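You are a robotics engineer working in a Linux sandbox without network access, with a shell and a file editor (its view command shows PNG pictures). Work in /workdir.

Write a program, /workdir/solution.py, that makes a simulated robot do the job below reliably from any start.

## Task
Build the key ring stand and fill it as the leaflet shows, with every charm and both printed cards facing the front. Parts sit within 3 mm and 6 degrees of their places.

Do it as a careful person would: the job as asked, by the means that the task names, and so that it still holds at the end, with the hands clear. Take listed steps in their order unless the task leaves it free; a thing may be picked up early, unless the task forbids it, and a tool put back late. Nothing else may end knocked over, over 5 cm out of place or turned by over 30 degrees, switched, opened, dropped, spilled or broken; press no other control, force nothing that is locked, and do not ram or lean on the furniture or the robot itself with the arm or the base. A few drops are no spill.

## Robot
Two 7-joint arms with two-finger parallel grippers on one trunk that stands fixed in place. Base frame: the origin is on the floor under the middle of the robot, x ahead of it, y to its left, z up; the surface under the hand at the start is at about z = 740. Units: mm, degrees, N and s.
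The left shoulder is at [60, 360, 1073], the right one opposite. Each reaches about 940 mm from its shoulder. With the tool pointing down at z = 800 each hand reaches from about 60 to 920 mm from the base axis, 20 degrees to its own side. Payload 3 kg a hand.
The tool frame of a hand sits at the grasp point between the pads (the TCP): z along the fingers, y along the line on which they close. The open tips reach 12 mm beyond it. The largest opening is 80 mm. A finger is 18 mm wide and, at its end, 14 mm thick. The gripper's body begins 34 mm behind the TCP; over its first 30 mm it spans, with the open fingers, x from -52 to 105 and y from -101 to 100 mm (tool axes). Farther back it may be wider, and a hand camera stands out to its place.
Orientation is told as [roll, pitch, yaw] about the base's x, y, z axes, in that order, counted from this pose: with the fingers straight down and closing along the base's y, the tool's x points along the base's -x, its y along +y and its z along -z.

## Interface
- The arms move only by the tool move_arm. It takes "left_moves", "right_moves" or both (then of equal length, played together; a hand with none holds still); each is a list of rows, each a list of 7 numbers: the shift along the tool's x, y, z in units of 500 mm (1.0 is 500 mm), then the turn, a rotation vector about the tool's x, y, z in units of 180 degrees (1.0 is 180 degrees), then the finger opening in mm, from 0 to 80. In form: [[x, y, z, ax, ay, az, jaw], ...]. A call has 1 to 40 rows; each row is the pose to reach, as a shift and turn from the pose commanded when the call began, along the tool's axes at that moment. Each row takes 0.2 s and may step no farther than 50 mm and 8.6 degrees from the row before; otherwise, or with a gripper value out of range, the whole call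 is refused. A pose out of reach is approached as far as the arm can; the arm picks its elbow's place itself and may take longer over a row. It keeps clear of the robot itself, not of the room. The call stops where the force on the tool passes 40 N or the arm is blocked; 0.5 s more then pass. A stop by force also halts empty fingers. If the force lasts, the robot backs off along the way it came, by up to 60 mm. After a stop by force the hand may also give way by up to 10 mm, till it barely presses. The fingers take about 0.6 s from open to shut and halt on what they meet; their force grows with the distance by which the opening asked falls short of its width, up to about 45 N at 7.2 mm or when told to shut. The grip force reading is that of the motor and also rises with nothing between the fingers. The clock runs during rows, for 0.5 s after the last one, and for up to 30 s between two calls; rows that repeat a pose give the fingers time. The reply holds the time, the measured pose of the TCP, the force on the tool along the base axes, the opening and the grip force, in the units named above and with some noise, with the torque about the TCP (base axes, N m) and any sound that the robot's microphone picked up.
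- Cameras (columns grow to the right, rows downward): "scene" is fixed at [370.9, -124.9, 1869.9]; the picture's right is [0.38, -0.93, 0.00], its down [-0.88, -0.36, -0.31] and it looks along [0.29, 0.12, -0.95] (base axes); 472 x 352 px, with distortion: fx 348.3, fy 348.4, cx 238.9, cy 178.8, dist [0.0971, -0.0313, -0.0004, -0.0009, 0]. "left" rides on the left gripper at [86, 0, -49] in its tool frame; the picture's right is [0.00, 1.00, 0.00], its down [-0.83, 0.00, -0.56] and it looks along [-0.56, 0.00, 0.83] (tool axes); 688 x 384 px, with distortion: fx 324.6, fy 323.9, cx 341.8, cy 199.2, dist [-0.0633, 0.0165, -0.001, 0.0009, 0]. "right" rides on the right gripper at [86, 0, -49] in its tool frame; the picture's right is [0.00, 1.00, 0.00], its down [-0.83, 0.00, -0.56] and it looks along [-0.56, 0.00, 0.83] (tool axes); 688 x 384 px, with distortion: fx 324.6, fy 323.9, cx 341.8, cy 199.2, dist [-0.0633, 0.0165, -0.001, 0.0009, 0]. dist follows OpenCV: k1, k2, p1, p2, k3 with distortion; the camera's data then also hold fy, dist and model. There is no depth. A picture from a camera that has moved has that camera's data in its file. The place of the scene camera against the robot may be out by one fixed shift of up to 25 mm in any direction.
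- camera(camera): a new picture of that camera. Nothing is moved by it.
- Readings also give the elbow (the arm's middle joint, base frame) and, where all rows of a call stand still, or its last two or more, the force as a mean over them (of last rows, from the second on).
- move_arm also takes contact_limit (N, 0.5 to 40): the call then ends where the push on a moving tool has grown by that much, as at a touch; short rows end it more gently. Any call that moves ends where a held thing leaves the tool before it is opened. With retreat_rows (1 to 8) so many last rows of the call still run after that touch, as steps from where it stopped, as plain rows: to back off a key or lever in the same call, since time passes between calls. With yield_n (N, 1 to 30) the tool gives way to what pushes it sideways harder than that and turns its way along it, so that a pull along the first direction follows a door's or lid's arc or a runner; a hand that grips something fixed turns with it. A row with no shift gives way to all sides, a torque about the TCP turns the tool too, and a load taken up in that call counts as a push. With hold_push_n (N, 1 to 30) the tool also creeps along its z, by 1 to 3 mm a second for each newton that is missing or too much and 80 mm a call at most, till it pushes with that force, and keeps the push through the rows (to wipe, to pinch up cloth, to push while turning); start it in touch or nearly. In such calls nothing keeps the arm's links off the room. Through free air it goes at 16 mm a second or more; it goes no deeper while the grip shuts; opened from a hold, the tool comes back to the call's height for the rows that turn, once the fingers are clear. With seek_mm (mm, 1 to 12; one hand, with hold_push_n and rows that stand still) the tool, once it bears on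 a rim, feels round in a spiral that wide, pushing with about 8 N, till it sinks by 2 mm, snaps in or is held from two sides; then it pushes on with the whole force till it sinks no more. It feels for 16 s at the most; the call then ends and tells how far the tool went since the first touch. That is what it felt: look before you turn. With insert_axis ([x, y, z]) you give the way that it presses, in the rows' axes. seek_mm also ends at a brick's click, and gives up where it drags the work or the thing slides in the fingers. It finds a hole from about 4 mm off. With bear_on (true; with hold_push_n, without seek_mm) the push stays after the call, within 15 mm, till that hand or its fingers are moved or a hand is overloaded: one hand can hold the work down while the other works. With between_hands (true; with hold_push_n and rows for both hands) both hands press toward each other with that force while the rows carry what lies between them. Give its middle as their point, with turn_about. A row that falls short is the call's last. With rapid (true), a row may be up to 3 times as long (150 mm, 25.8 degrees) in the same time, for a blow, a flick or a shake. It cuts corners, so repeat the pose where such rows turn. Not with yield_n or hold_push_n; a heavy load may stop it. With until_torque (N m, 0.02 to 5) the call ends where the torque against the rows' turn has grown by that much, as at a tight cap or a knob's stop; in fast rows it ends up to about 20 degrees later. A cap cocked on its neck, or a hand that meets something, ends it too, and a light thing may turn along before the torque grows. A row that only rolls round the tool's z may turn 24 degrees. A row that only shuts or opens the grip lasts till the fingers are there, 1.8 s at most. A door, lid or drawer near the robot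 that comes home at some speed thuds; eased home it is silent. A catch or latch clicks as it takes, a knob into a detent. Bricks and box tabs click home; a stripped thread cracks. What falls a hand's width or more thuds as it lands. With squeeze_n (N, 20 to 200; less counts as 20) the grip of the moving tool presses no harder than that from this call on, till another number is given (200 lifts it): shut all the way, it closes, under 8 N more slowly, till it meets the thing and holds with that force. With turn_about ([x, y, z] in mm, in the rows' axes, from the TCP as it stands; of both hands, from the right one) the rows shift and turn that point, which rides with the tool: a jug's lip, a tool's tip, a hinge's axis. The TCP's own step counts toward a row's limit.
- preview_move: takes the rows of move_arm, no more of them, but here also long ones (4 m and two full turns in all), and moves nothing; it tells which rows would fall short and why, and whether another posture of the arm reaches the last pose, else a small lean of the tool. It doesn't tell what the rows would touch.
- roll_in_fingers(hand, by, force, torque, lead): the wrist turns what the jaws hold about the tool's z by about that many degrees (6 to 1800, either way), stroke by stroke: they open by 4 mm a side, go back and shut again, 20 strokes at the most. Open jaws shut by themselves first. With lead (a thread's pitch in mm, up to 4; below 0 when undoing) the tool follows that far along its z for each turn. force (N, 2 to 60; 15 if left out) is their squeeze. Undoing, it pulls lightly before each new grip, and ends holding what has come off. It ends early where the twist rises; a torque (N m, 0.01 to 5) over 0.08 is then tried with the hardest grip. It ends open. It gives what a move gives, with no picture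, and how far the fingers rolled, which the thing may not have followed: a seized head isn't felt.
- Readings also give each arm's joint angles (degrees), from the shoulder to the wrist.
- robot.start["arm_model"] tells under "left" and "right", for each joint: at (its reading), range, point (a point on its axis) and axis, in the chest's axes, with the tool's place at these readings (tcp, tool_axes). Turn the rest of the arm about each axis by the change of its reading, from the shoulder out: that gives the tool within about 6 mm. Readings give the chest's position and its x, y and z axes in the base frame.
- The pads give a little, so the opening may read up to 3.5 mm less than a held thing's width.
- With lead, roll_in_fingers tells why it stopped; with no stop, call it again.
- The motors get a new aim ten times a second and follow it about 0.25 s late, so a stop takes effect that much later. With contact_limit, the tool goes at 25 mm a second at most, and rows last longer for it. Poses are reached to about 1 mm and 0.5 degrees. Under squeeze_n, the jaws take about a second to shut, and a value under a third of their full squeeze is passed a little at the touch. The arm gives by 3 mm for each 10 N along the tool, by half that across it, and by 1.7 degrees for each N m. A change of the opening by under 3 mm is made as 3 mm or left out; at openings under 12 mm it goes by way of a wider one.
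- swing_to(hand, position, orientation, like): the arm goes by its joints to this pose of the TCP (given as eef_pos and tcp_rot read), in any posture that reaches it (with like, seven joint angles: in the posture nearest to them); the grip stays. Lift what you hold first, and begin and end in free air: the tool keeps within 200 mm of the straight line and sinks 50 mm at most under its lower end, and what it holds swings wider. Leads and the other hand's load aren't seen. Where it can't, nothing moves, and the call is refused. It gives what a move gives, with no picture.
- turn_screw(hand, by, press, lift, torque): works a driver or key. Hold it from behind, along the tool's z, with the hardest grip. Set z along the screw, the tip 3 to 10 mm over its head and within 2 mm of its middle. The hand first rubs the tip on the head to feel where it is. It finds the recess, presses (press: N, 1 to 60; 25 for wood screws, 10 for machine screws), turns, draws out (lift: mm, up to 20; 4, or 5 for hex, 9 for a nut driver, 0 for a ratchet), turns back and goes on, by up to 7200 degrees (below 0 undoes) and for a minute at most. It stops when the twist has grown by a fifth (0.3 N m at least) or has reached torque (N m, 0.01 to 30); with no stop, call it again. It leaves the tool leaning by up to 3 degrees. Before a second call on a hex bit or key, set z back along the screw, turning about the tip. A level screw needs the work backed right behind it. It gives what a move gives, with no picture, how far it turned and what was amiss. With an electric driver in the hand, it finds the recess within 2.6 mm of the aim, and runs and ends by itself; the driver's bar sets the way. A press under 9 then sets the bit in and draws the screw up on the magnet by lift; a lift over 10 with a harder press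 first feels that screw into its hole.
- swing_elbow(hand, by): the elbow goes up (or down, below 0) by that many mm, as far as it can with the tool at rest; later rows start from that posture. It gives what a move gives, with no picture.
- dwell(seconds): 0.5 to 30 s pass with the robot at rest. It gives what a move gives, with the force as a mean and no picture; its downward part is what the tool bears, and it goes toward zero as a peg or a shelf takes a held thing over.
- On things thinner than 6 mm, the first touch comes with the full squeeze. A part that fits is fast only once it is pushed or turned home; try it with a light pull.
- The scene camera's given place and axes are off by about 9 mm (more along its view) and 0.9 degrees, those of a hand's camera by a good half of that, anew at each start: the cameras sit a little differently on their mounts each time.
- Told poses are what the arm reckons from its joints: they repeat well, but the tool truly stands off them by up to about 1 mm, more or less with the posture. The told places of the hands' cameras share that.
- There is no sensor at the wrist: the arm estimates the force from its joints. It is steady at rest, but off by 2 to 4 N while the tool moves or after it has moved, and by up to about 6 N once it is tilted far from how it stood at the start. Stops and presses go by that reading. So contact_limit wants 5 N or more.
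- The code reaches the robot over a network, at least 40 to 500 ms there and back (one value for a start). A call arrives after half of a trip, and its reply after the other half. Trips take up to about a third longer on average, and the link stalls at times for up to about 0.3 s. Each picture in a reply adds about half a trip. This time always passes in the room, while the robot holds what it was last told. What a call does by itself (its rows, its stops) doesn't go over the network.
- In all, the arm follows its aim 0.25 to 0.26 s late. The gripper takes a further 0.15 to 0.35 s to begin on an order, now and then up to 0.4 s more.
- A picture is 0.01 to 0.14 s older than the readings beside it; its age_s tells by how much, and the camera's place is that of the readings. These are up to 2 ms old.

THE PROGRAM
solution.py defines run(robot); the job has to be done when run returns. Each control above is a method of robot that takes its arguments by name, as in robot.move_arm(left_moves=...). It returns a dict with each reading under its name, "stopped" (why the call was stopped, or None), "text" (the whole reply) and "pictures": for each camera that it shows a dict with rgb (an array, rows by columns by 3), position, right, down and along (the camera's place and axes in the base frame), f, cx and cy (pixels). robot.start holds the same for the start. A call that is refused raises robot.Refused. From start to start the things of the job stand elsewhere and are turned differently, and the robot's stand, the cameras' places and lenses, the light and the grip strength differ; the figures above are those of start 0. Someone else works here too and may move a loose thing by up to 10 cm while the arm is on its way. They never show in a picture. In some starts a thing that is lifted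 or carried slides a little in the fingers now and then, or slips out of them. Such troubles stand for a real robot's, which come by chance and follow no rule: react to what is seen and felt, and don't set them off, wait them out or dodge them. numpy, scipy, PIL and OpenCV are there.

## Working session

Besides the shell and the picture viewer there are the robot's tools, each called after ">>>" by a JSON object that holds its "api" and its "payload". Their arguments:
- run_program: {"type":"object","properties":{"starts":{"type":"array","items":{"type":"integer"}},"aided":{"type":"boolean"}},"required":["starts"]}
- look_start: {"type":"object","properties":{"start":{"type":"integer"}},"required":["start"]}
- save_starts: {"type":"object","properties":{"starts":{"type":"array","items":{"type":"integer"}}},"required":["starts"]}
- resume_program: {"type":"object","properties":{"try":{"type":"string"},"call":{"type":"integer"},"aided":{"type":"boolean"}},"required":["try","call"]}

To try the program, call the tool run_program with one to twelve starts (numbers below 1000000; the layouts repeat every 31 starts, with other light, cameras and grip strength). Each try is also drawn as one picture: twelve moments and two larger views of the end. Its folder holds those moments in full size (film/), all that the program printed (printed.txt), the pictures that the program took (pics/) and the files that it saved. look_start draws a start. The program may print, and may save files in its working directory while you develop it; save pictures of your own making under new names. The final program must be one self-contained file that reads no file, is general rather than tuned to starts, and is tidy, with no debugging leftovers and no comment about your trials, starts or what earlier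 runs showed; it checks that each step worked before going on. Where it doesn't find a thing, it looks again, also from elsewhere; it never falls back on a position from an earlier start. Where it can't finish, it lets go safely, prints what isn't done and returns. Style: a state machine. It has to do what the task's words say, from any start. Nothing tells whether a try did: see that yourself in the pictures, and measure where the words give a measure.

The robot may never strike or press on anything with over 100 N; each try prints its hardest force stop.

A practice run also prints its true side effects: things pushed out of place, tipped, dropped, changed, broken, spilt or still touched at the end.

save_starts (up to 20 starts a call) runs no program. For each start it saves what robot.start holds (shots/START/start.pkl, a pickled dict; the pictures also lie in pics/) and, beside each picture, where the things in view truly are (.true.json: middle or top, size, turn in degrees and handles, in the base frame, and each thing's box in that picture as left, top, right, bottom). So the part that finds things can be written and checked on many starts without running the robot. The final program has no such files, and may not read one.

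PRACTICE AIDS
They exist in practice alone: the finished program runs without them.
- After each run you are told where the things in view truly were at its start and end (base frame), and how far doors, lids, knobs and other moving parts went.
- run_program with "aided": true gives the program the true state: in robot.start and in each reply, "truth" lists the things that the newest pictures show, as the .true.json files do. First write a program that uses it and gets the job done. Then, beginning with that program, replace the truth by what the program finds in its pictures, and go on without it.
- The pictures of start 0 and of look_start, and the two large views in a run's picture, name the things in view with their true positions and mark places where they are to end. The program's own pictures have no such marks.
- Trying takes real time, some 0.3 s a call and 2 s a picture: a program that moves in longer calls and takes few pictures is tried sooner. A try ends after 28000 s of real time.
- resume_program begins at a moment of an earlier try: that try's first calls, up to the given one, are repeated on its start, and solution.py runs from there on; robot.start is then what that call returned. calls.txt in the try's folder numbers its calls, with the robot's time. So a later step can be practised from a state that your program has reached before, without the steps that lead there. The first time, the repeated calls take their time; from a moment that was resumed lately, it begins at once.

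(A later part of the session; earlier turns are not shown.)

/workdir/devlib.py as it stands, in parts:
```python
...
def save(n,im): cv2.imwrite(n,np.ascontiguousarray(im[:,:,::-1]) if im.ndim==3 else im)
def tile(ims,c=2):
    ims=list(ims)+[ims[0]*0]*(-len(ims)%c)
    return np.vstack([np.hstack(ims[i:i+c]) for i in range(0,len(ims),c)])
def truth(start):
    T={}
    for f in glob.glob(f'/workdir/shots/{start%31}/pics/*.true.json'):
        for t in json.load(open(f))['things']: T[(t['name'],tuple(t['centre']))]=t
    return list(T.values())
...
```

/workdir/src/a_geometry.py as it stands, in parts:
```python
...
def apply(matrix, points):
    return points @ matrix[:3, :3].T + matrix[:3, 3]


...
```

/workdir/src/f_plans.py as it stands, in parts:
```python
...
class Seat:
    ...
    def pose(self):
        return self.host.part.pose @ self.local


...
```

```bash
cd /workdir; python - <<'E'
from rp import *
for s in range(31):
    t=[t for t in truth(s) if 'stand base' in t['name']][0]
    P=pose(*t['centre'][:2],yaw=t['yaw']+90);c=apply(P,np.array([[a*102,b*125,0] for a in(1,-1) for b in(1,-1)]))
    e=595 if s in(3,8,13,17,18,25) else 545
    if c[:,0].min()-e<25 or c[:,0].max()-e>300: print(s,t['centre'],t['yaw']+90,t.get('size'),'corners from edge',np.sort(c[:,0]-e).round())
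f=sorted(glob.glob('runs/018_start13/film/*.png'))
ims=[cv2.imread(x)[:,:,::-1] for x in f]
c=[cv2.resize(ims[k][170:300,250:440],None,fx=4,fy=4,interpolation=cv2.INTER_CUBIC) for k in (5,6,7,8)]
for i in c: i[::40,::4]=(0,255,255);i[::4,::40]=(0,255,255)
save('v/a.png',tile(c,2))
E
```

```text
3 [713.0, -72.0, 759.0] 83.0 [250.0, 204.0, 20.0] corners from edge [-18.   6. 230. 254.]
4 [646.0, -52.0, 759.0] 269.0 [250.0, 204.0, 20.0] corners from edge [-26. -22. 224. 228.]
5 [717.0, 16.0, 759.0] 104.0 [250.0, 204.0, 20.0] corners from edge [ 26.  75. 269. 318.]
7 [701.0, -18.0, 759.0] -74.0 [250.0, 204.0, 20.0] corners from edge [  8.  64. 248. 304.]
8 [723.0, -91.0, 759.0] -7.0 [250.0, 204.0, 20.0] corners from edge [ 12.  42. 214. 244.]
12 [728.0, -59.0, 759.0] 99.0 [250.0, 204.0, 20.0] corners from edge [ 44.  75. 291. 322.]
13 [768.0, -1.0, 759.0] 263.0 [250.0, 204.0, 20.0] corners from edge [ 37.  61. 285. 309.]
14 [722.0, -40.0, 759.0] -79.0 [250.0, 204.0, 20.0] corners from edge [ 35.  74. 280. 319.]
15 [660.0, -18.0, 759.0] -88.0 [250.0, 204.0, 20.0] corners from edge [-13.  -6. 236. 243.]
18 [741.0, 14.0, 759.0] -13.0 [250.0, 204.0, 20.0] corners from edge [ 18.  75. 217. 274.]
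19 [635.0, -62.0, 758.0] 90.0 [250.0, 204.0, 20.0] corners from edge [-35. -35. 215. 215.]
22 [687.0, -3.0, 759.0] 76.0 [250.0, 204.0, 20.0] corners from edge [ -4.  45. 239. 288.]
23 [732.0, -56.0, 759.0] 265.0 [250.0, 204.0, 20.0] corners from edge [ 54.  71. 303. 320.]
26 [685.0, -22.0, 759.0] 196.0 [250.0, 204.0, 20.0] corners from edge [  7.  76. 204. 273.]
```

View /workdir/v/a.png

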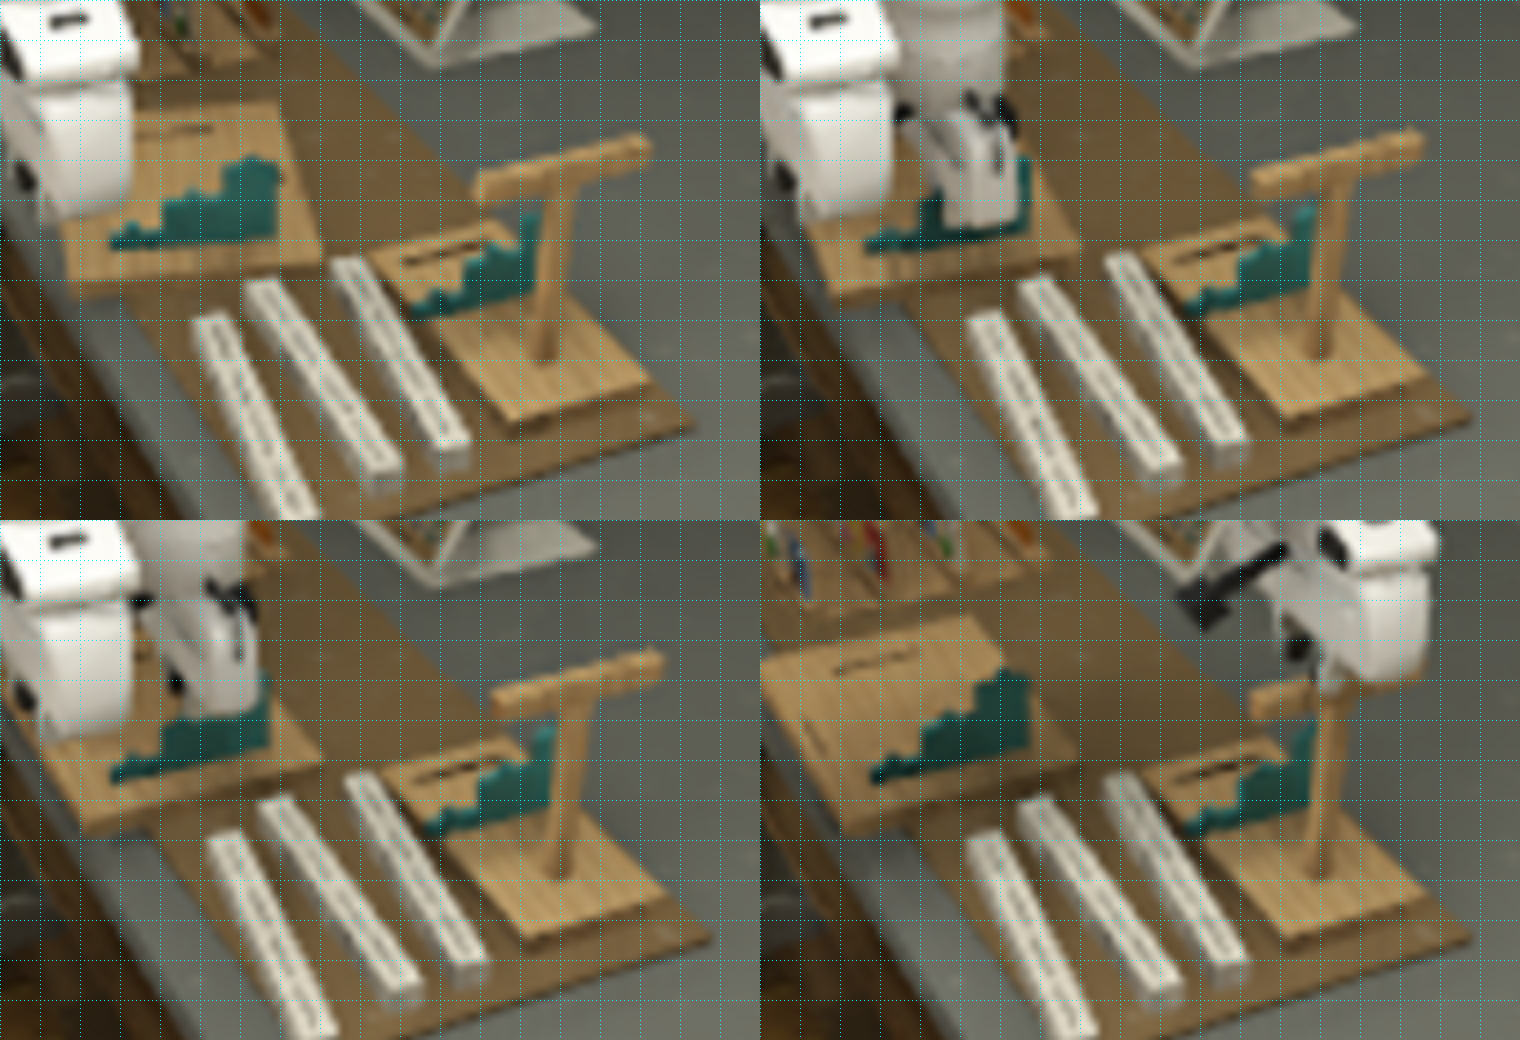

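```bash
cd /workdir && wc -l src/* && cat src/a_geometry.py src/b_kit.py
```

```text
  146 src/a_geometry.py
   84 src/b_kit.py
  172 src/c_vision.py
  147 src/d_search.py
  119 src/e_arms.py
  240 src/f_plans.py
  427 src/g_job.py
 1335 total
"""Builds the key ring stand and fills it in the order of the leaflet.

The hand cameras are calibrated on the kit, and every part is measured by fitting its edges just
before it is taken and just before it is set in. Units: mm, degrees; poses are 4 x 4 matrices.
"""
import itertools
from dataclasses import dataclass
from enum import Enum

import cv2
import numpy as np
from scipy.ndimage import gaussian_filter1d
from scipy.optimize import linear_sum_assignment
from scipy.spatial.transform import Rotation


# ------------------------------------------------------------------------------------ geometry

def pose(x=0.0, y=0.0, z=0.0, roll=0.0, pitch=0.0, yaw=0.0):
    matrix = np.eye(4)
    matrix[:3, :3] = Rotation.from_euler("xyz", [roll, pitch, yaw], degrees=True).as_matrix()
    matrix[:3, 3] = x, y, z
    return matrix


def from_vector(vector):
    """The pose made of a shift and a rotation vector."""
    matrix = pose(*vector[:3])
    matrix[:3, :3] = Rotation.from_rotvec(vector[3:], degrees=True).as_matrix()
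    return matrix


def to_vector(matrix):
    return np.r_[matrix[:3, 3], Rotation.from_matrix(matrix[:3, :3]).as_rotvec(degrees=True)]


inv = np.linalg.inv
ENDLESS = 1e6
DOWNWARD = np.diag([-1.0, 1.0, -1.0, 1.0])


def tool(x=0.0, y=0.0, z=0.0, roll=0.0, pitch=0.0, yaw=0.0):
    """A pose of the tool, counted from fingers straight down."""
    return pose(x, y, z, roll, pitch, yaw) @ DOWNWARD


def raised(matrix, by):
    return pose(z=by) @ matrix


def apply(matrix, points):
    return points @ matrix[:3, :3].T + matrix[:3, 3]


def heading(matrix):
    return np.degrees(np.arctan2(matrix[1, 0], matrix[0, 0]))


def wrapped(angle):
    return (angle + 180) % 360 - 180


def unit(vectors):
    return vectors / (np.linalg.norm(vectors, axis=-1, keepdims=True) + 1e-12)


def box(x, y, z):
    """Low and high corner of a box; a single number is a half width about zero."""
    return np.array([(-span, span) if np.isscalar(span) else span for span in (x, y, z)], float).T


class Solids:
    """A set of boxes in the base frame, for tests of sight and of clearance."""

    def __init__(self, placed_boxes):
        frames = np.array([frame for frame, boxes in placed_boxes for _ in boxes]).reshape(-1, 4, 4)
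        corners = np.array([b for _, boxes in placed_boxes for b in boxes]).reshape(-1, 2, 3)
        self.axes = frames[:, :3, :3]
        self.half = (corners[:, 1] - corners[:, 0]) / 2
        self.centre = np.einsum("nij,nj->ni", self.axes, corners.mean(1)) + frames[:, :3, 3]

    def hide(self, points, eye):
        """Which of the points cannot be seen from the eye."""
        start = np.einsum("nji,nj->ni", self.axes, eye - self.centre)
        rays = np.einsum("nji,pj->pni", self.axes, points - eye, optimize=True) + 1e-9
        middle, spread = -start / rays, self.half / np.abs(rays)
        enter, leave = (middle - spread).max(2), (middle + spread).min(2)
        return ((enter < leave) & (enter < 1) & (enter > 0)).any(1)

    def clearances(self, other):
        """For each box a lower bound of its distance from the other set; below zero in overlap."""
        offset = other.centre[None] - self.centre[:, None]
        turn = np.abs(np.einsum("aji,bjk->abik", self.axes, other.axes, optimize=True))
        mine = (np.abs(np.einsum("aji,abj->abi", self.axes, offset)) - self.half[:, None]
                - np.einsum("abik,bk->abi", turn, other.half))
        theirs = (np.abs(np.einsum("bji,abj->abi", other.axes, offset)) - other.half[None]
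                  - np.einsum("abik,ai->abk", turn, self.half))
        heights = [(np.abs(solids.axes[:, 2]) * solids.half).sum(1) for solids in (self, other)]
        vertical = np.abs(offset[..., 2]) - np.add.outer(*heights)
        return np.max([mine.max(2), theirs.max(2), vertical], axis=0).min(1, initial=np.inf)


class Shape:
    """A rigid thing made of boxes less holes, with points strung along its sharp edges.

    Holes open at its top, some by way of a wider mouth. Lumps take up room and block the view.
    Neither mouths nor lumps have edges worth measuring.
    """

    def __init__(self, boxes, holes=(), mouths=(), lumps=(), spacing=3.0):
        self.boxes, self.hollows, self.bulk = list(boxes), [*holes, *mouths], [*boxes, *lumps]
        strands = [self._strand(corners, axis, ends, spacing, is_hole)
                   for group, is_hole in ((boxes, False), (holes, True))
                   for corners in group for axis in range(3)
                   for ends in itertools.product((0, 1), repeat=2)]
        self.points, self.along, self.normals, self.widths = map(np.concatenate, zip(*strands))
        self.strand = np.repeat(np.arange(len(strands)), [len(strand[0]) for strand in strands])
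        self.lookouts = self.points + 0.1 * self.normals.sum(1)
        self.lookouts[self.widths[:, 0] == ENDLESS, 2] = max(high[2] for _, high in boxes) + 0.1

    def contains(self, points):
        def within(group):
            return sum((((points > low) & (points < high)).all(-1) for low, high in group), False)
        return (within(self.boxes) > 0) & (within(self.hollows) == 0)

    def _strand(self, corners, axis, ends, spacing, is_hole):
        """Points of one box edge, its direction, and the normals and widths of its two faces."""
        across = [k for k in range(3) if k != axis]
        low, high = corners[:, axis]
        count = max(3, int((high - low) / spacing))
        points = np.zeros((count, 3))
        points[:, axis] = low + (np.arange(count) + 1) / (count + 1) * (high - low)
        points[:, across] = corners[ends, across]
        sides = np.array(list(itertools.product((-1, 1), repeat=2)))[:, :, None] * np.eye(3)[across]
        filled = self.contains(points[:, None] + 0.05 * sides.sum(1))
        sharp = filled.sum(1) == 1
        points, inward = points[sharp], sides[filled[sharp].argmax(1)]
        widths = np.full((len(points), 2), ENDLESS)
        if not is_hole:
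            steps = np.arange(0.25, 40, 0.5)[:, None]
            for face in (0, 1):
                line = (points + 0.05 * inward[:, face])[:, None] + steps * inward[:, None, 1 - face]
                widths[:, face] = 0.5 * np.cumprod(self.contains(line), axis=1).sum(1)
        return points, np.tile(np.eye(3)[axis], (len(points), 1)), -inward, widths


# ------------------------------------------------------------------------------------- the kit
# The frame of the stand lies in the middle of the base's top, x to the back and y to the left.
# A part has its origin where it meets the rim of its seat; a rail has it on its top.

BOARD_Z = 749.0
DECK_Z = BOARD_Z + 20          # top of the base and of the parts holder
SEAT_DEPTH = 12.0              # of every slot and hole
STEPS = ((-48.0, 14.0), (0.0, 42.0), (48.0, 70.0))     # x and height, from the front
COLUMNS = {"yellow": 85.5, "blue": 28.5, "red": -28.5, "white": -85.5}
CARD_COLOURS = {"yellow": (0.50, 0.41, 0.09), "blue": (0.21, 0.33, 0.46),
                "red": (0.66, 0.18, 0.16), "white": (0.36, 0.34, 0.30)}
RACK_ROWS = (-112.5, -37.5, 37.5, 112.5)
RACK_COLUMNS = (-96.0, -32.0, 32.0, 96.0)


def slot(x, y, across, along, heights=(-SEAT_DEPTH, 0)):
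    return box((x - across / 2, x + across / 2), (y - along / 2, y + along / 2), heights)


BASE = Shape([box(102, 125, (-20, 0))],
             [slot(0, 85, 81, 10), slot(0, -85, 81, 10), slot(82, 0, 17, 17), slot(-88, 0, 3.2, 61.5)])
SIDE = Shape([box(40, 4.5, (-SEAT_DEPTH, 0))]
             + [box((max(x - 24, -68), min(x + 24, 68)), 4.5, (0, top)) for x, top in STEPS]
             + [box((x - 6, x + 6), 4.5, (top, top + 7)) for x, top in STEPS]
             + [box((x - 4, x + 4), 2.5, (top + 7, top + 9)) for x, top in STEPS], spacing=2.0)
POST = Shape([box(8, 8, (-10, 158)), box(8, 68, (158, 176))], [slot(0, 0, 2.8, 131, (164, 174.5))],
             [slot(0, 0, 5.4, 134, (174.5, 176))], lumps=[box(6, 6, (-SEAT_DEPTH, -10))], spacing=2.0)
RAIL = Shape([box(13, 120, (-24, 0))], [slot(0, y, 2.8, 47, (-SEAT_DEPTH, -1.5)) for y in COLUMNS.values()],
             [slot(0, y, 5.2, 50, (-1.5, 0)) for y in COLUMNS.values()])
SIGN = Shape([box(1, 65, (-SEAT_DEPTH, 44))], spacing=2.0)
PRICE_CARD = Shape([box(1, 30, (-SEAT_DEPTH, 26))], spacing=2.0)
KEY_RING = Shape([box(1, 23, (-SEAT_DEPTH, 54))], spacing=2.0,
                 lumps=[box((-10, -1), 11, (4, 26)), box((-4, -1), 9, (26, 41))])
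HOLDER = Shape([box(60, 115, (-20, 0))], [slot(0, 90, 81, 10), slot(0, 20, 81, 10), slot(0, -60, 17, 17)])
RACK_SLOTS = [(RACK_ROWS[3], 50, 131.5), (RACK_ROWS[3], -85, 61.5),
              *((x, y, 47.5) for x in RACK_ROWS[:3] for y in RACK_COLUMNS)]
RACK = Shape([box((x - 11, x + 11), 128, (-19, 0)) for x in RACK_ROWS] + [box(112.5, 128, (-19, -13))],
             [slot(x, y, 3.2, length, (-10, 0)) for x, y, length in RACK_SLOTS])


def tipped(lean):
    """Tips a part forward about its foot."""
    return pose(z=-SEAT_DEPTH, pitch=-lean) @ pose(z=SEAT_DEPTH)


class Part:
    """A thing that lies loose (no carrier), sits in another thing, or is held by an arm."""

    def __init__(self, name, shape, local, carrier=None, lean=0.0):
        self.name, self.shape = name, shape
        self.put(local, carrier, lean)

    def put(self, local, carrier, lean=0.0):
        """lean is how far the part tips forward in its slot until the fingers right it."""
        self.local, self.carrier, self.lean = local @ tipped(lean), carrier, lean

    @property
    def upright(self):
        return self.pose @ tipped(-self.lean)

    @property
    def pose(self):
        return self.local if self.carrier is None else self.carrier.pose @ self.local

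    def rides_on(self, other):
        carrier = self.carrier
        return self is other or carrier is other or (isinstance(carrier, Part) and carrier.rides_on(other))

    @property
    def root(self):
        return self.carrier.root if isinstance(self.carrier, Part) else self


def hand_boxes(gap):
    """The room that a hand takes up, in its tool frame."""
    half = gap / 2
    fingers = [box(width, sorted((side * half, side * (half + thickness))), height)
               for side in (-1, 1)
               for width, thickness, height in ((9, 14, (-7, 12)), (10.5, 20, (-19, -7)), (10.5, 24, (-34, -19)))]
    return [*fingers, box(19, 101, (-107, -34)), box((-52, -30), 17, (-80, -44)),
            box((76, 106), 14, (-80, -49)), box((19, 91), 9, (-100, -62)),
            box(44, 44, (-260, -108)), box(26, (-90, 101), (-150, -107))]
```

```bash
cd /workdir && cat src/e_arms.py src/f_plans.py
```

```text
# ---------------------------------------------------------------------------------------- arms

FAST, CAREFUL, SLOW, CREEP = 45.0, 20.0, 8.0, 2.5     # mm a row
ROW_TURN = 8.0                                        # degrees a row
ARM_SPAN, WRIST_BEHIND, WRIST_ASIDE = 719.0, 207.0, 88.0
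WRIST_RANGE = (-200.0, 110.0)
HAND_RADIUS = 106.0


class Trouble(Exception):
    """Something did not go as planned; the state machine decides what comes next."""


class Stopped(Trouble):
    """A move was cut short."""


class Arm:
    """One arm: its readings, the pose it was last told, and what it can reach."""

    def __init__(self, robot, side):
        start = robot.start
        self.robot, self.side, self.sign = robot, side, 1 if side == "left" else -1
        self.shoulder = np.add(start["chest position"], start["arm_model"][side]["point"][1])
        self.read(start)
        self.aim, self.jaw = self.pose, float(np.clip(self.gap, 0, 80))
        self.mount = inv(self.pose) @ told_pose(start["pictures"][side])
        self.grasp = Part("grasp", None, np.eye(4), self)     # carries the held part as it slides
        self.rest = tool(440, 345 * self.sign, 1060)
        self.wall = 530.0                                     # y of the wall at the table's left end

    def read(self, reply):
        self.pose = tool(*reply[f"{self.side}_eef_pos"], *reply[f"{self.side}_tcp_rot"])
        self.gap = reply[f"{self.side}_finger_gap"]
        self.force = np.array(reply[f"{self.side}_wrist_force"])

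    def look(self):
        """Lets the arm come to rest and takes a picture."""
        self.read(self.robot.dwell(seconds=0.5))
        return Picture(self.robot.camera(camera=self.side)["pictures"][self.side], self)

    def stretch_left(self, target):
        """By how many mm the arm could still stretch at this pose."""
        axis = target[:3, 2]
        away = target[:3, 3] - WRIST_BEHIND * axis - self.shoulder
        return ARM_SPAN - np.linalg.norm(away - WRIST_ASIDE * unit(away - (away @ axis) * axis))

    def wrist_angle(self, target):
        """About what the last joint reads at this pose, with the elbow up."""
        forearm = unit(target[:3, 3] - WRIST_BEHIND * target[:3, 2] - self.shoulder) - [0, 0, 0.55]
        x, y, _ = forearm @ target[:3, :3]
        return wrapped(45 - self.sign * np.degrees(np.arctan2(y, -x))) - 45

    def margin(self, target):
        """The stretch that is left, or a negative number where the wrist would be at its stop or at the wall."""
        free = WRIST_RANGE[0] < self.wrist_angle(target) < WRIST_RANGE[1] and self.from_wall(target) > 0
        return self.stretch_left(target) if free else -100.0

    def from_wall(self, target):
        return self.wall - HAND_RADIUS - target[1, 3] + min(WRIST_BEHIND * target[1, 2], 0)

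    def within_reach(self, target):
        """The pose itself, or one drawn toward the shoulder as far as is needed."""
        target = pose(y=min(self.from_wall(target), 0)) @ target
        inward = unit((self.shoulder - target[:3, 3]) * [1, 1, 0])
        while self.stretch_left(target) < 4 and (self.shoulder - target[:3, 3]) @ inward > 300:
            target = pose(*(3 * inward)) @ target
        return target

    def _coordinates(self, target):
        """Place, lean and twist of a pose, with the twist counted the way that the wrist can turn."""
        hinge = np.cross([0, 0, -1], target[:3, 2])
        lean = unit(hinge) * np.degrees(np.arctan2(np.linalg.norm(hinge), -target[2, 2]))
        twist = heading(from_vector(np.r_[0, 0, 0, -lean]) @ target @ DOWNWARD)
        dx, dy, _ = target[:3, 3] - self.shoulder
        rough = np.degrees(np.arctan2(dy, dx)) + self.sign * self.wrist_angle(target)
        return np.r_[target[:3, 3], lean[:2], rough + wrapped(twist - rough)]

    def between(self, start, end, step):
        """Poses from start (not included) to end, a step apart, and half that at either end."""
        first, last = self._coordinates(start), self._coordinates(end)
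        change = last - first
        turn = np.linalg.norm(change[3:5]) + abs(change[5])
        count = int(np.ceil(max(np.linalg.norm(change[:3]) / step, turn / ROW_TURN, 1e-3)))
        shares = np.r_[(np.arange(count) + 0.5) / count, 1] if count > 1 else [1]
        return [from_vector(np.r_[c[:5], 0]) @ tool(yaw=c[5]) for c in first + np.outer(shares, change)]

    def path(self, *legs):
        """The rows' poses for legs of (goal, step)."""
        poses = [self.aim]
        for goal, step in legs:
            poses += self.between(poses[-1], goal, step)
        return poses[1:]

    def move(self, *legs, jaw=None):
        self.jaw = self.jaw if jaw is None else jaw
        drive({self: self.path(*legs) or [self.aim]})


def drive(paths):
    """Plays the arms' paths together, and raises Stopped where they are not followed to the end."""
    robot, length = next(iter(paths)).robot, max(map(len, paths.values()))
    for first in range(0, length, 40):
        moves = {}
        for arm, path in paths.items():
            targets = [path[min(k, len(path) - 1)] for k in range(first, min(first + 40, length))]
            steps = [to_vector(inv(arm.aim) @ target) / np.repeat([500, 180], 3) for target in targets]
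            moves[f"{arm.side}_moves"] = [[*map(float, step), float(arm.jaw)] for step in steps]
            arm.aim = targets[-1]
        reply = robot.move_arm(**moves)
        reason = reply["stopped"] or ("out of reach" if "out of reach" in reply["text"] else None)
        for arm in paths:
            arm.read(reply)
            if reason:
                arm.aim = arm.pose
        if reason:
            raise Stopped(reason)


# ------------------------------------------------------------------------------------ planning

CARD_LEAN = 3.2                # key rings tip forward in their slots under the weight of the charm
HOVER = 10.0                   # height over the rim of a seat from which it is looked at
STAND_AT = np.array([660.0, 0.0])
RACK_TO_WALL = 305.0


@dataclass
class Seat:
    """A place in the stand: the name of the part that belongs there, and what it sits on."""
    label: str
    wants: str
    local: np.ndarray
    host: "Seat" = None
    depth: float = SEAT_DEPTH
    drop: float = 0.0          # the last stretch, where the hand has no room and the part slides down alone
    by_way_of: "Seat" = None   # where the part can be set down to be gripped anew
    part: Part = None

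    @property
    def pose(self):
        return self.host.part.pose @ self.local


def leaflet(base):
    """The seats in the leaflet's order, as stages within which the order is free.

    The hand needs the room over the rows behind the one that it fills, and the sign leaves the inner
    back slots open from the side only; the outer slots of the middle row serve to change the grip.
    """
    floor = Seat("base", "base", None, part=base)
    sides = [Seat(f"{name} side", "side", pose(0, y), floor) for name, y in (("right", -85), ("left", 85))]
    post = Seat("post", "post", pose(82, 0), floor)
    rails = [Seat(f"rail {row + 1}", "rail", pose(x, 0, top + 24), floor, depth=9) for row, (x, top) in enumerate(STEPS)]
    cards = [Seat("sign", "sign", pose(z=176), post), Seat("price card", "price card", pose(-88, 0), floor, drop=5)]
    rings = {(row, colour): Seat(f"{colour} key ring in row {row + 1}", colour, pose(0, y), rails[row])
             for row in range(3) for colour, y in COLUMNS.items()}
    order = [(0, colour) for colour in COLUMNS]
    for inner, outer in (("red", "white"), ("blue", "yellow")):
        for key in ((1, inner), (2, inner), (2, outer)):
            rings[key].by_way_of = rings[1, outer]
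        order += [(1, inner), (2, inner), (2, outer), (1, outer)]
    return [[*sides, post], *([seat] for seat in (*rails, *cards, *(rings[key] for key in order)))]


@dataclass
class Handling:
    """How a kind of part is held: its thickness, openings to take it with, and grips with their costs."""
    thickness: float
    openings: tuple            # the usual one first
    grips: list
    turns: tuple = (0,)        # turns about z that leave it the same
    circles: tuple = (1.0, 1.7, 2.5)     # radii in which it is led round on a rim that it has met


def edge_grips(offsets, z):
    """Grips from above across a part's x, at these distances from its middle, the camera either way."""
    return [(tool(0, way * offset, z, yaw=yaw), cost + (0.3 if way * yaw > 0 else 0))
            for offset, cost in offsets for way in ((1, -1) if offset else (1,)) for yaw in (-90, 90)]


def leaning_grips(*variants):
    """Grips across a part's x with the wrist toward either end of it and the camera on top."""
    return [(tool(0, way * offset, z, pitch=lean, yaw=way * 90), cost)
            for offset, z, lean, cost in variants for way in (1, -1)]


HANDLING = {
    SIDE: Handling(9, (24,), [(tool(-2, 0, 40, pitch=-lean) @ pose(yaw=turn), abs(lean) / 10 + turn / 180)
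                           for lean in (0, 10, 20, 30, -10) for turn in (0, 180)]),
    POST: Handling(16, (30,), [(tool(0, -25, 168, pitch=lean, yaw=90), abs(lean) / 10) for lean in (0, -10, -20, -30, 10)],
                   turns=(0, 180), circles=(3.0, 4.5, 6.0)),
    RAIL: Handling(26, (38, 31), [(grip, cost + extra) for z, extra in ((-6, 0), (1, 2))
                                  for grip, cost in edge_grips([(0, 0), (30, 0.5), (55, 1), (80, 1.5), (104, 2), (112, 4)], z)],
                   turns=(0, 180)),
    SIGN: Handling(2, (14,), edge_grips([(0, 0), (20, 0.5), (40, 1)], 42)
                   + leaning_grips((20, 40, 15, 1.5), (10, 40, 32, 2.5))),
    PRICE_CARD: Handling(2, (14,), edge_grips([(0, 0), (15, 1)], 30) + leaning_grips((15, 28, 15, 1.5), (18, 26, 30, 2.5))),
    KEY_RING: Handling(2, (14,), edge_grips([(0, 0), (11, 0.5)], 52.5) + leaning_grips((27, 39, 70, 2))),
}


@dataclass
class Plan:
    """One errand: an arm takes a part by a grip, then sets it in a seat or drags its carrier along."""
    arm: Arm
    part: Part
    grip: np.ndarray
    opening: float
    turn: float = 0.0
    seat: Seat = None
    drag: list = None

    @property
    def handling(self):
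        return HANDLING[self.part.shape]

    @property
    def taking(self):
        return self.part.upright @ pose(yaw=self.turn) @ self.grip

    @property
    def key(self):
        return self.arm, self.part, id(self.grip), self.turn


def backed_off(target, by):
    return target @ pose(z=-by)


def obstacles(parts, *without):
    floor = np.eye(4), [box((545, 1100), 700, (700, BOARD_Z)), box((500, 545), 700, (700, BOARD_Z - 9))]
    return Solids([floor] + [(part.pose, part.shape.bulk) for part in parts
                             if not any(part.rides_on(other) for other in without)])


def room(solids, targets, gap, load=()):
    """The clearance of the hand, and of the (pose in the hand, boxes) of its load, at each pose."""
    bodies = [(np.eye(4), hand_boxes(gap)), *load]
    hands = Solids([(target @ local, boxes) for target in targets for local, boxes in bodies])
    return hands.clearances(solids).reshape(len(targets), -1).min(1)


def merit(clearance, margin, cost):
    """How good a plan is; minus infinity where it cannot be done."""
    if clearance < 1.5 or margin < 3:
        return -np.inf
    return min(clearance, 6) + min(margin, 18) / 4 - cost


def plan_transfer(arms, parts, offered, seats, failed):
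    """The best way to bring one of the offered parts into one of the seats, or None; failed ones come last."""
    best, best_merit = None, -np.inf
    for part in offered:
        handling, solids = HANDLING[part.shape], obstacles(parts, part)
        choices = itertools.product(arms, seats, handling.openings, handling.turns, handling.grips)
        for arm, seat, opening, turn, (grip, cost) in choices:
            plan = Plan(arm, part, grip, opening, turn, seat)
            taking, seated = plan.taking, raised(seat.pose @ grip, seat.drop)
            opened = [taking, backed_off(taking, 15), backed_off(taking, 30), seated, backed_off(seated, 15)]
            closed = [raised(taking, SEAT_DEPTH + HOVER), raised(seated, seat.depth + HOVER)]
            margin = min(arm.margin(target) for target in opened + closed)
            cost += np.linalg.norm(taking[:2, 3] - arm.shoulder[:2]) / 1000
            cost += 5 * (failed.count(plan.key) + handling.openings.index(opening))
            if merit(np.inf, margin, cost) > best_merit:
                clearance = min(*room(solids, opened, opening), *room(solids, closed, handling.thickness))
                if merit(clearance, margin, cost) > best_merit:
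                    best, best_merit = plan, merit(clearance, margin, cost)
    return best


def plan_drag(arms, parts, handles, ways):
    """The grip on one of the handles with which their carrier gets farthest along one of the ways."""
    best, best_merit = None, -np.inf
    for part, way in itertools.product(handles, ways):
        handling, carrier = HANDLING[part.shape], part.root
        opening = handling.openings[0]
        standing, passed = obstacles(parts, part), obstacles(parts, carrier)
        for arm, (grip, cost) in itertools.product(arms, handling.grips):
            taking = part.upright @ grip
            targets = [place @ inv(carrier.pose) @ taking for place in way]
            able = np.array([arm.margin(target) for target in targets]) > 5
            able &= np.abs(np.diff([arm.wrist_angle(target) for target in [taking, *targets]])) < 90
            count = np.cumprod(able).sum()
            if count and arm.margin(taking) > 5:
                count = np.cumprod(room(passed, targets[:count], opening) > 5).sum()
                value = merit(room(standing, [taking], opening)[0], arm.margin(backed_off(taking, 30)), cost)
                value -= len(way) - count + 10 * (count < len(way))
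                if count and value > best_merit:
                    best, best_merit = Plan(arm, part, grip, opening, drag=way[:count]), value
    return best


def level_way(*stations):
    """Level poses a short step apart through stations of (x, y, yaw)."""
    way = []
    for start, end in itertools.pairwise(np.array(stations, float)):
        count = int(np.ceil(max(np.linalg.norm(end[:2] - start[:2]) / 10, abs(end[2] - start[2]) / 4)))
        way += [pose(x, y, DECK_Z, yaw=yaw) for x, y, yaw in np.linspace(start, end, count + 1)[1:]]
    return way


def crowding(base, parts, places, wanted):
    """For each place of the base, how badly it falls short of the wanted distance from other things."""
    others = Solids([(part.pose, part.shape.bulk) for part in parts if not part.rides_on(base)])
    return np.maximum(wanted - Solids([(place, BASE.boxes) for place in places]).clearances(others), 0) ** 2


def building_site(base, rack, parts, arm):
    """A free spot for the base, facing the robot, where the arm that brings the key rings reaches all of it.

    The board begins a little in front of the rack; the base should not hang far over that edge.
    """
    spots = np.array(list(itertools.product(STAND_AT[0] + np.arange(0, 90, 5.0), np.arange(-110, 40, 5.0))))
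    places = [pose(x, y, DECK_Z) for x, y in spots]
    farthest = tool(0, COLUMNS["white"] - 11, 140, yaw=-90)
    shortfall = np.maximum([15 - arm.margin(place @ farthest) for place in places], 0)
    overhang = np.clip(rack.pose[0, 3] - 65 - spots[:, 0], 0, 30)
    cost = crowding(base, parts, places, 22) / 3 + np.linalg.norm((spots - STAND_AT) * [1.5, 1], axis=1)
    return spots[(cost + 5 * shortfall + 2 * overhang).argmin()]


def ways_to_site(base, parts, site):
    """The clearest way there: slide to a spot, turn on it, slide on; either way round if that is close."""
    start, yaw = base.pose[:2, 3], heading(base.pose)
    spots = [start, site, *itertools.product(np.arange(670, 800, 20.0), np.arange(-110, 50, 8.0))]
    options = []
    for first in [yaw] + ([yaw - 360 * np.sign(yaw)] if abs(yaw) > 150 else []):
        turns = [pose(z=DECK_Z, yaw=angle) for angle in np.linspace(first, 0, 16)]
        turning = crowding(base, parts, [pose(*spot) @ turn for spot in spots for turn in turns], 10)
        detours = [np.linalg.norm(spot - start) + np.linalg.norm(spot - site) for spot in np.array(spots)]
        promising = np.argsort(turning.reshape(len(spots), -1).sum(1) + detours)[:8]
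        ways = [level_way((*start, first), (*spots[k], first), (*spots[k], 0), (*site, 0)) for k in promising]
        options.append(min(ways, key=lambda way: crowding(base, parts, way, 10).sum() + 5 * len(way)))
    return options


def plan_route(arm, parts, goal, gap):
    """Legs that take the hand and its load to the goal over everything, no higher than need be."""
    held = [part for part in parts if part.rides_on(arm)]
    load = [(inv(arm.pose) @ part.pose, part.shape.bulk) for part in held]
    solids, start = obstacles(parts, arm), arm.aim
    ends = room(solids, [start, goal], gap, load)
    best, best_slack = None, -np.inf
    for rise in (None, 0, 20, 40, 65, 90, 120, 150, 185, 220, 260):
        corners = [] if rise is None else [
            arm.within_reach(raised(end, max(start[2, 3], goal[2, 3]) + rise - end[2, 3])) for end in (start, goal)]
        samples = [target for a, b in itertools.pairwise([start, *corners, goal]) for target in arm.between(a, b, 12)]
        gone = np.array([[np.linalg.norm((target - end)[:3, 3]) for end in (start, goal)] for target in samples])
        needed = np.minimum((ends - 1.5 + 0.2 * np.maximum(gone - 20, 0)).min(1), 20)
        slack = (room(solids, samples, gap, load) - needed).min()
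        if slack > best_slack + 0.5 or slack >= 0:
            best, best_slack = corners, slack
        if slack >= 0:
            break
    corners = [corner for corner in best if min(np.linalg.norm(corner - end) for end in (start, goal)) > 0.5]
    return [(corner, FAST) for corner in corners] + [(goal, FAST)]
```

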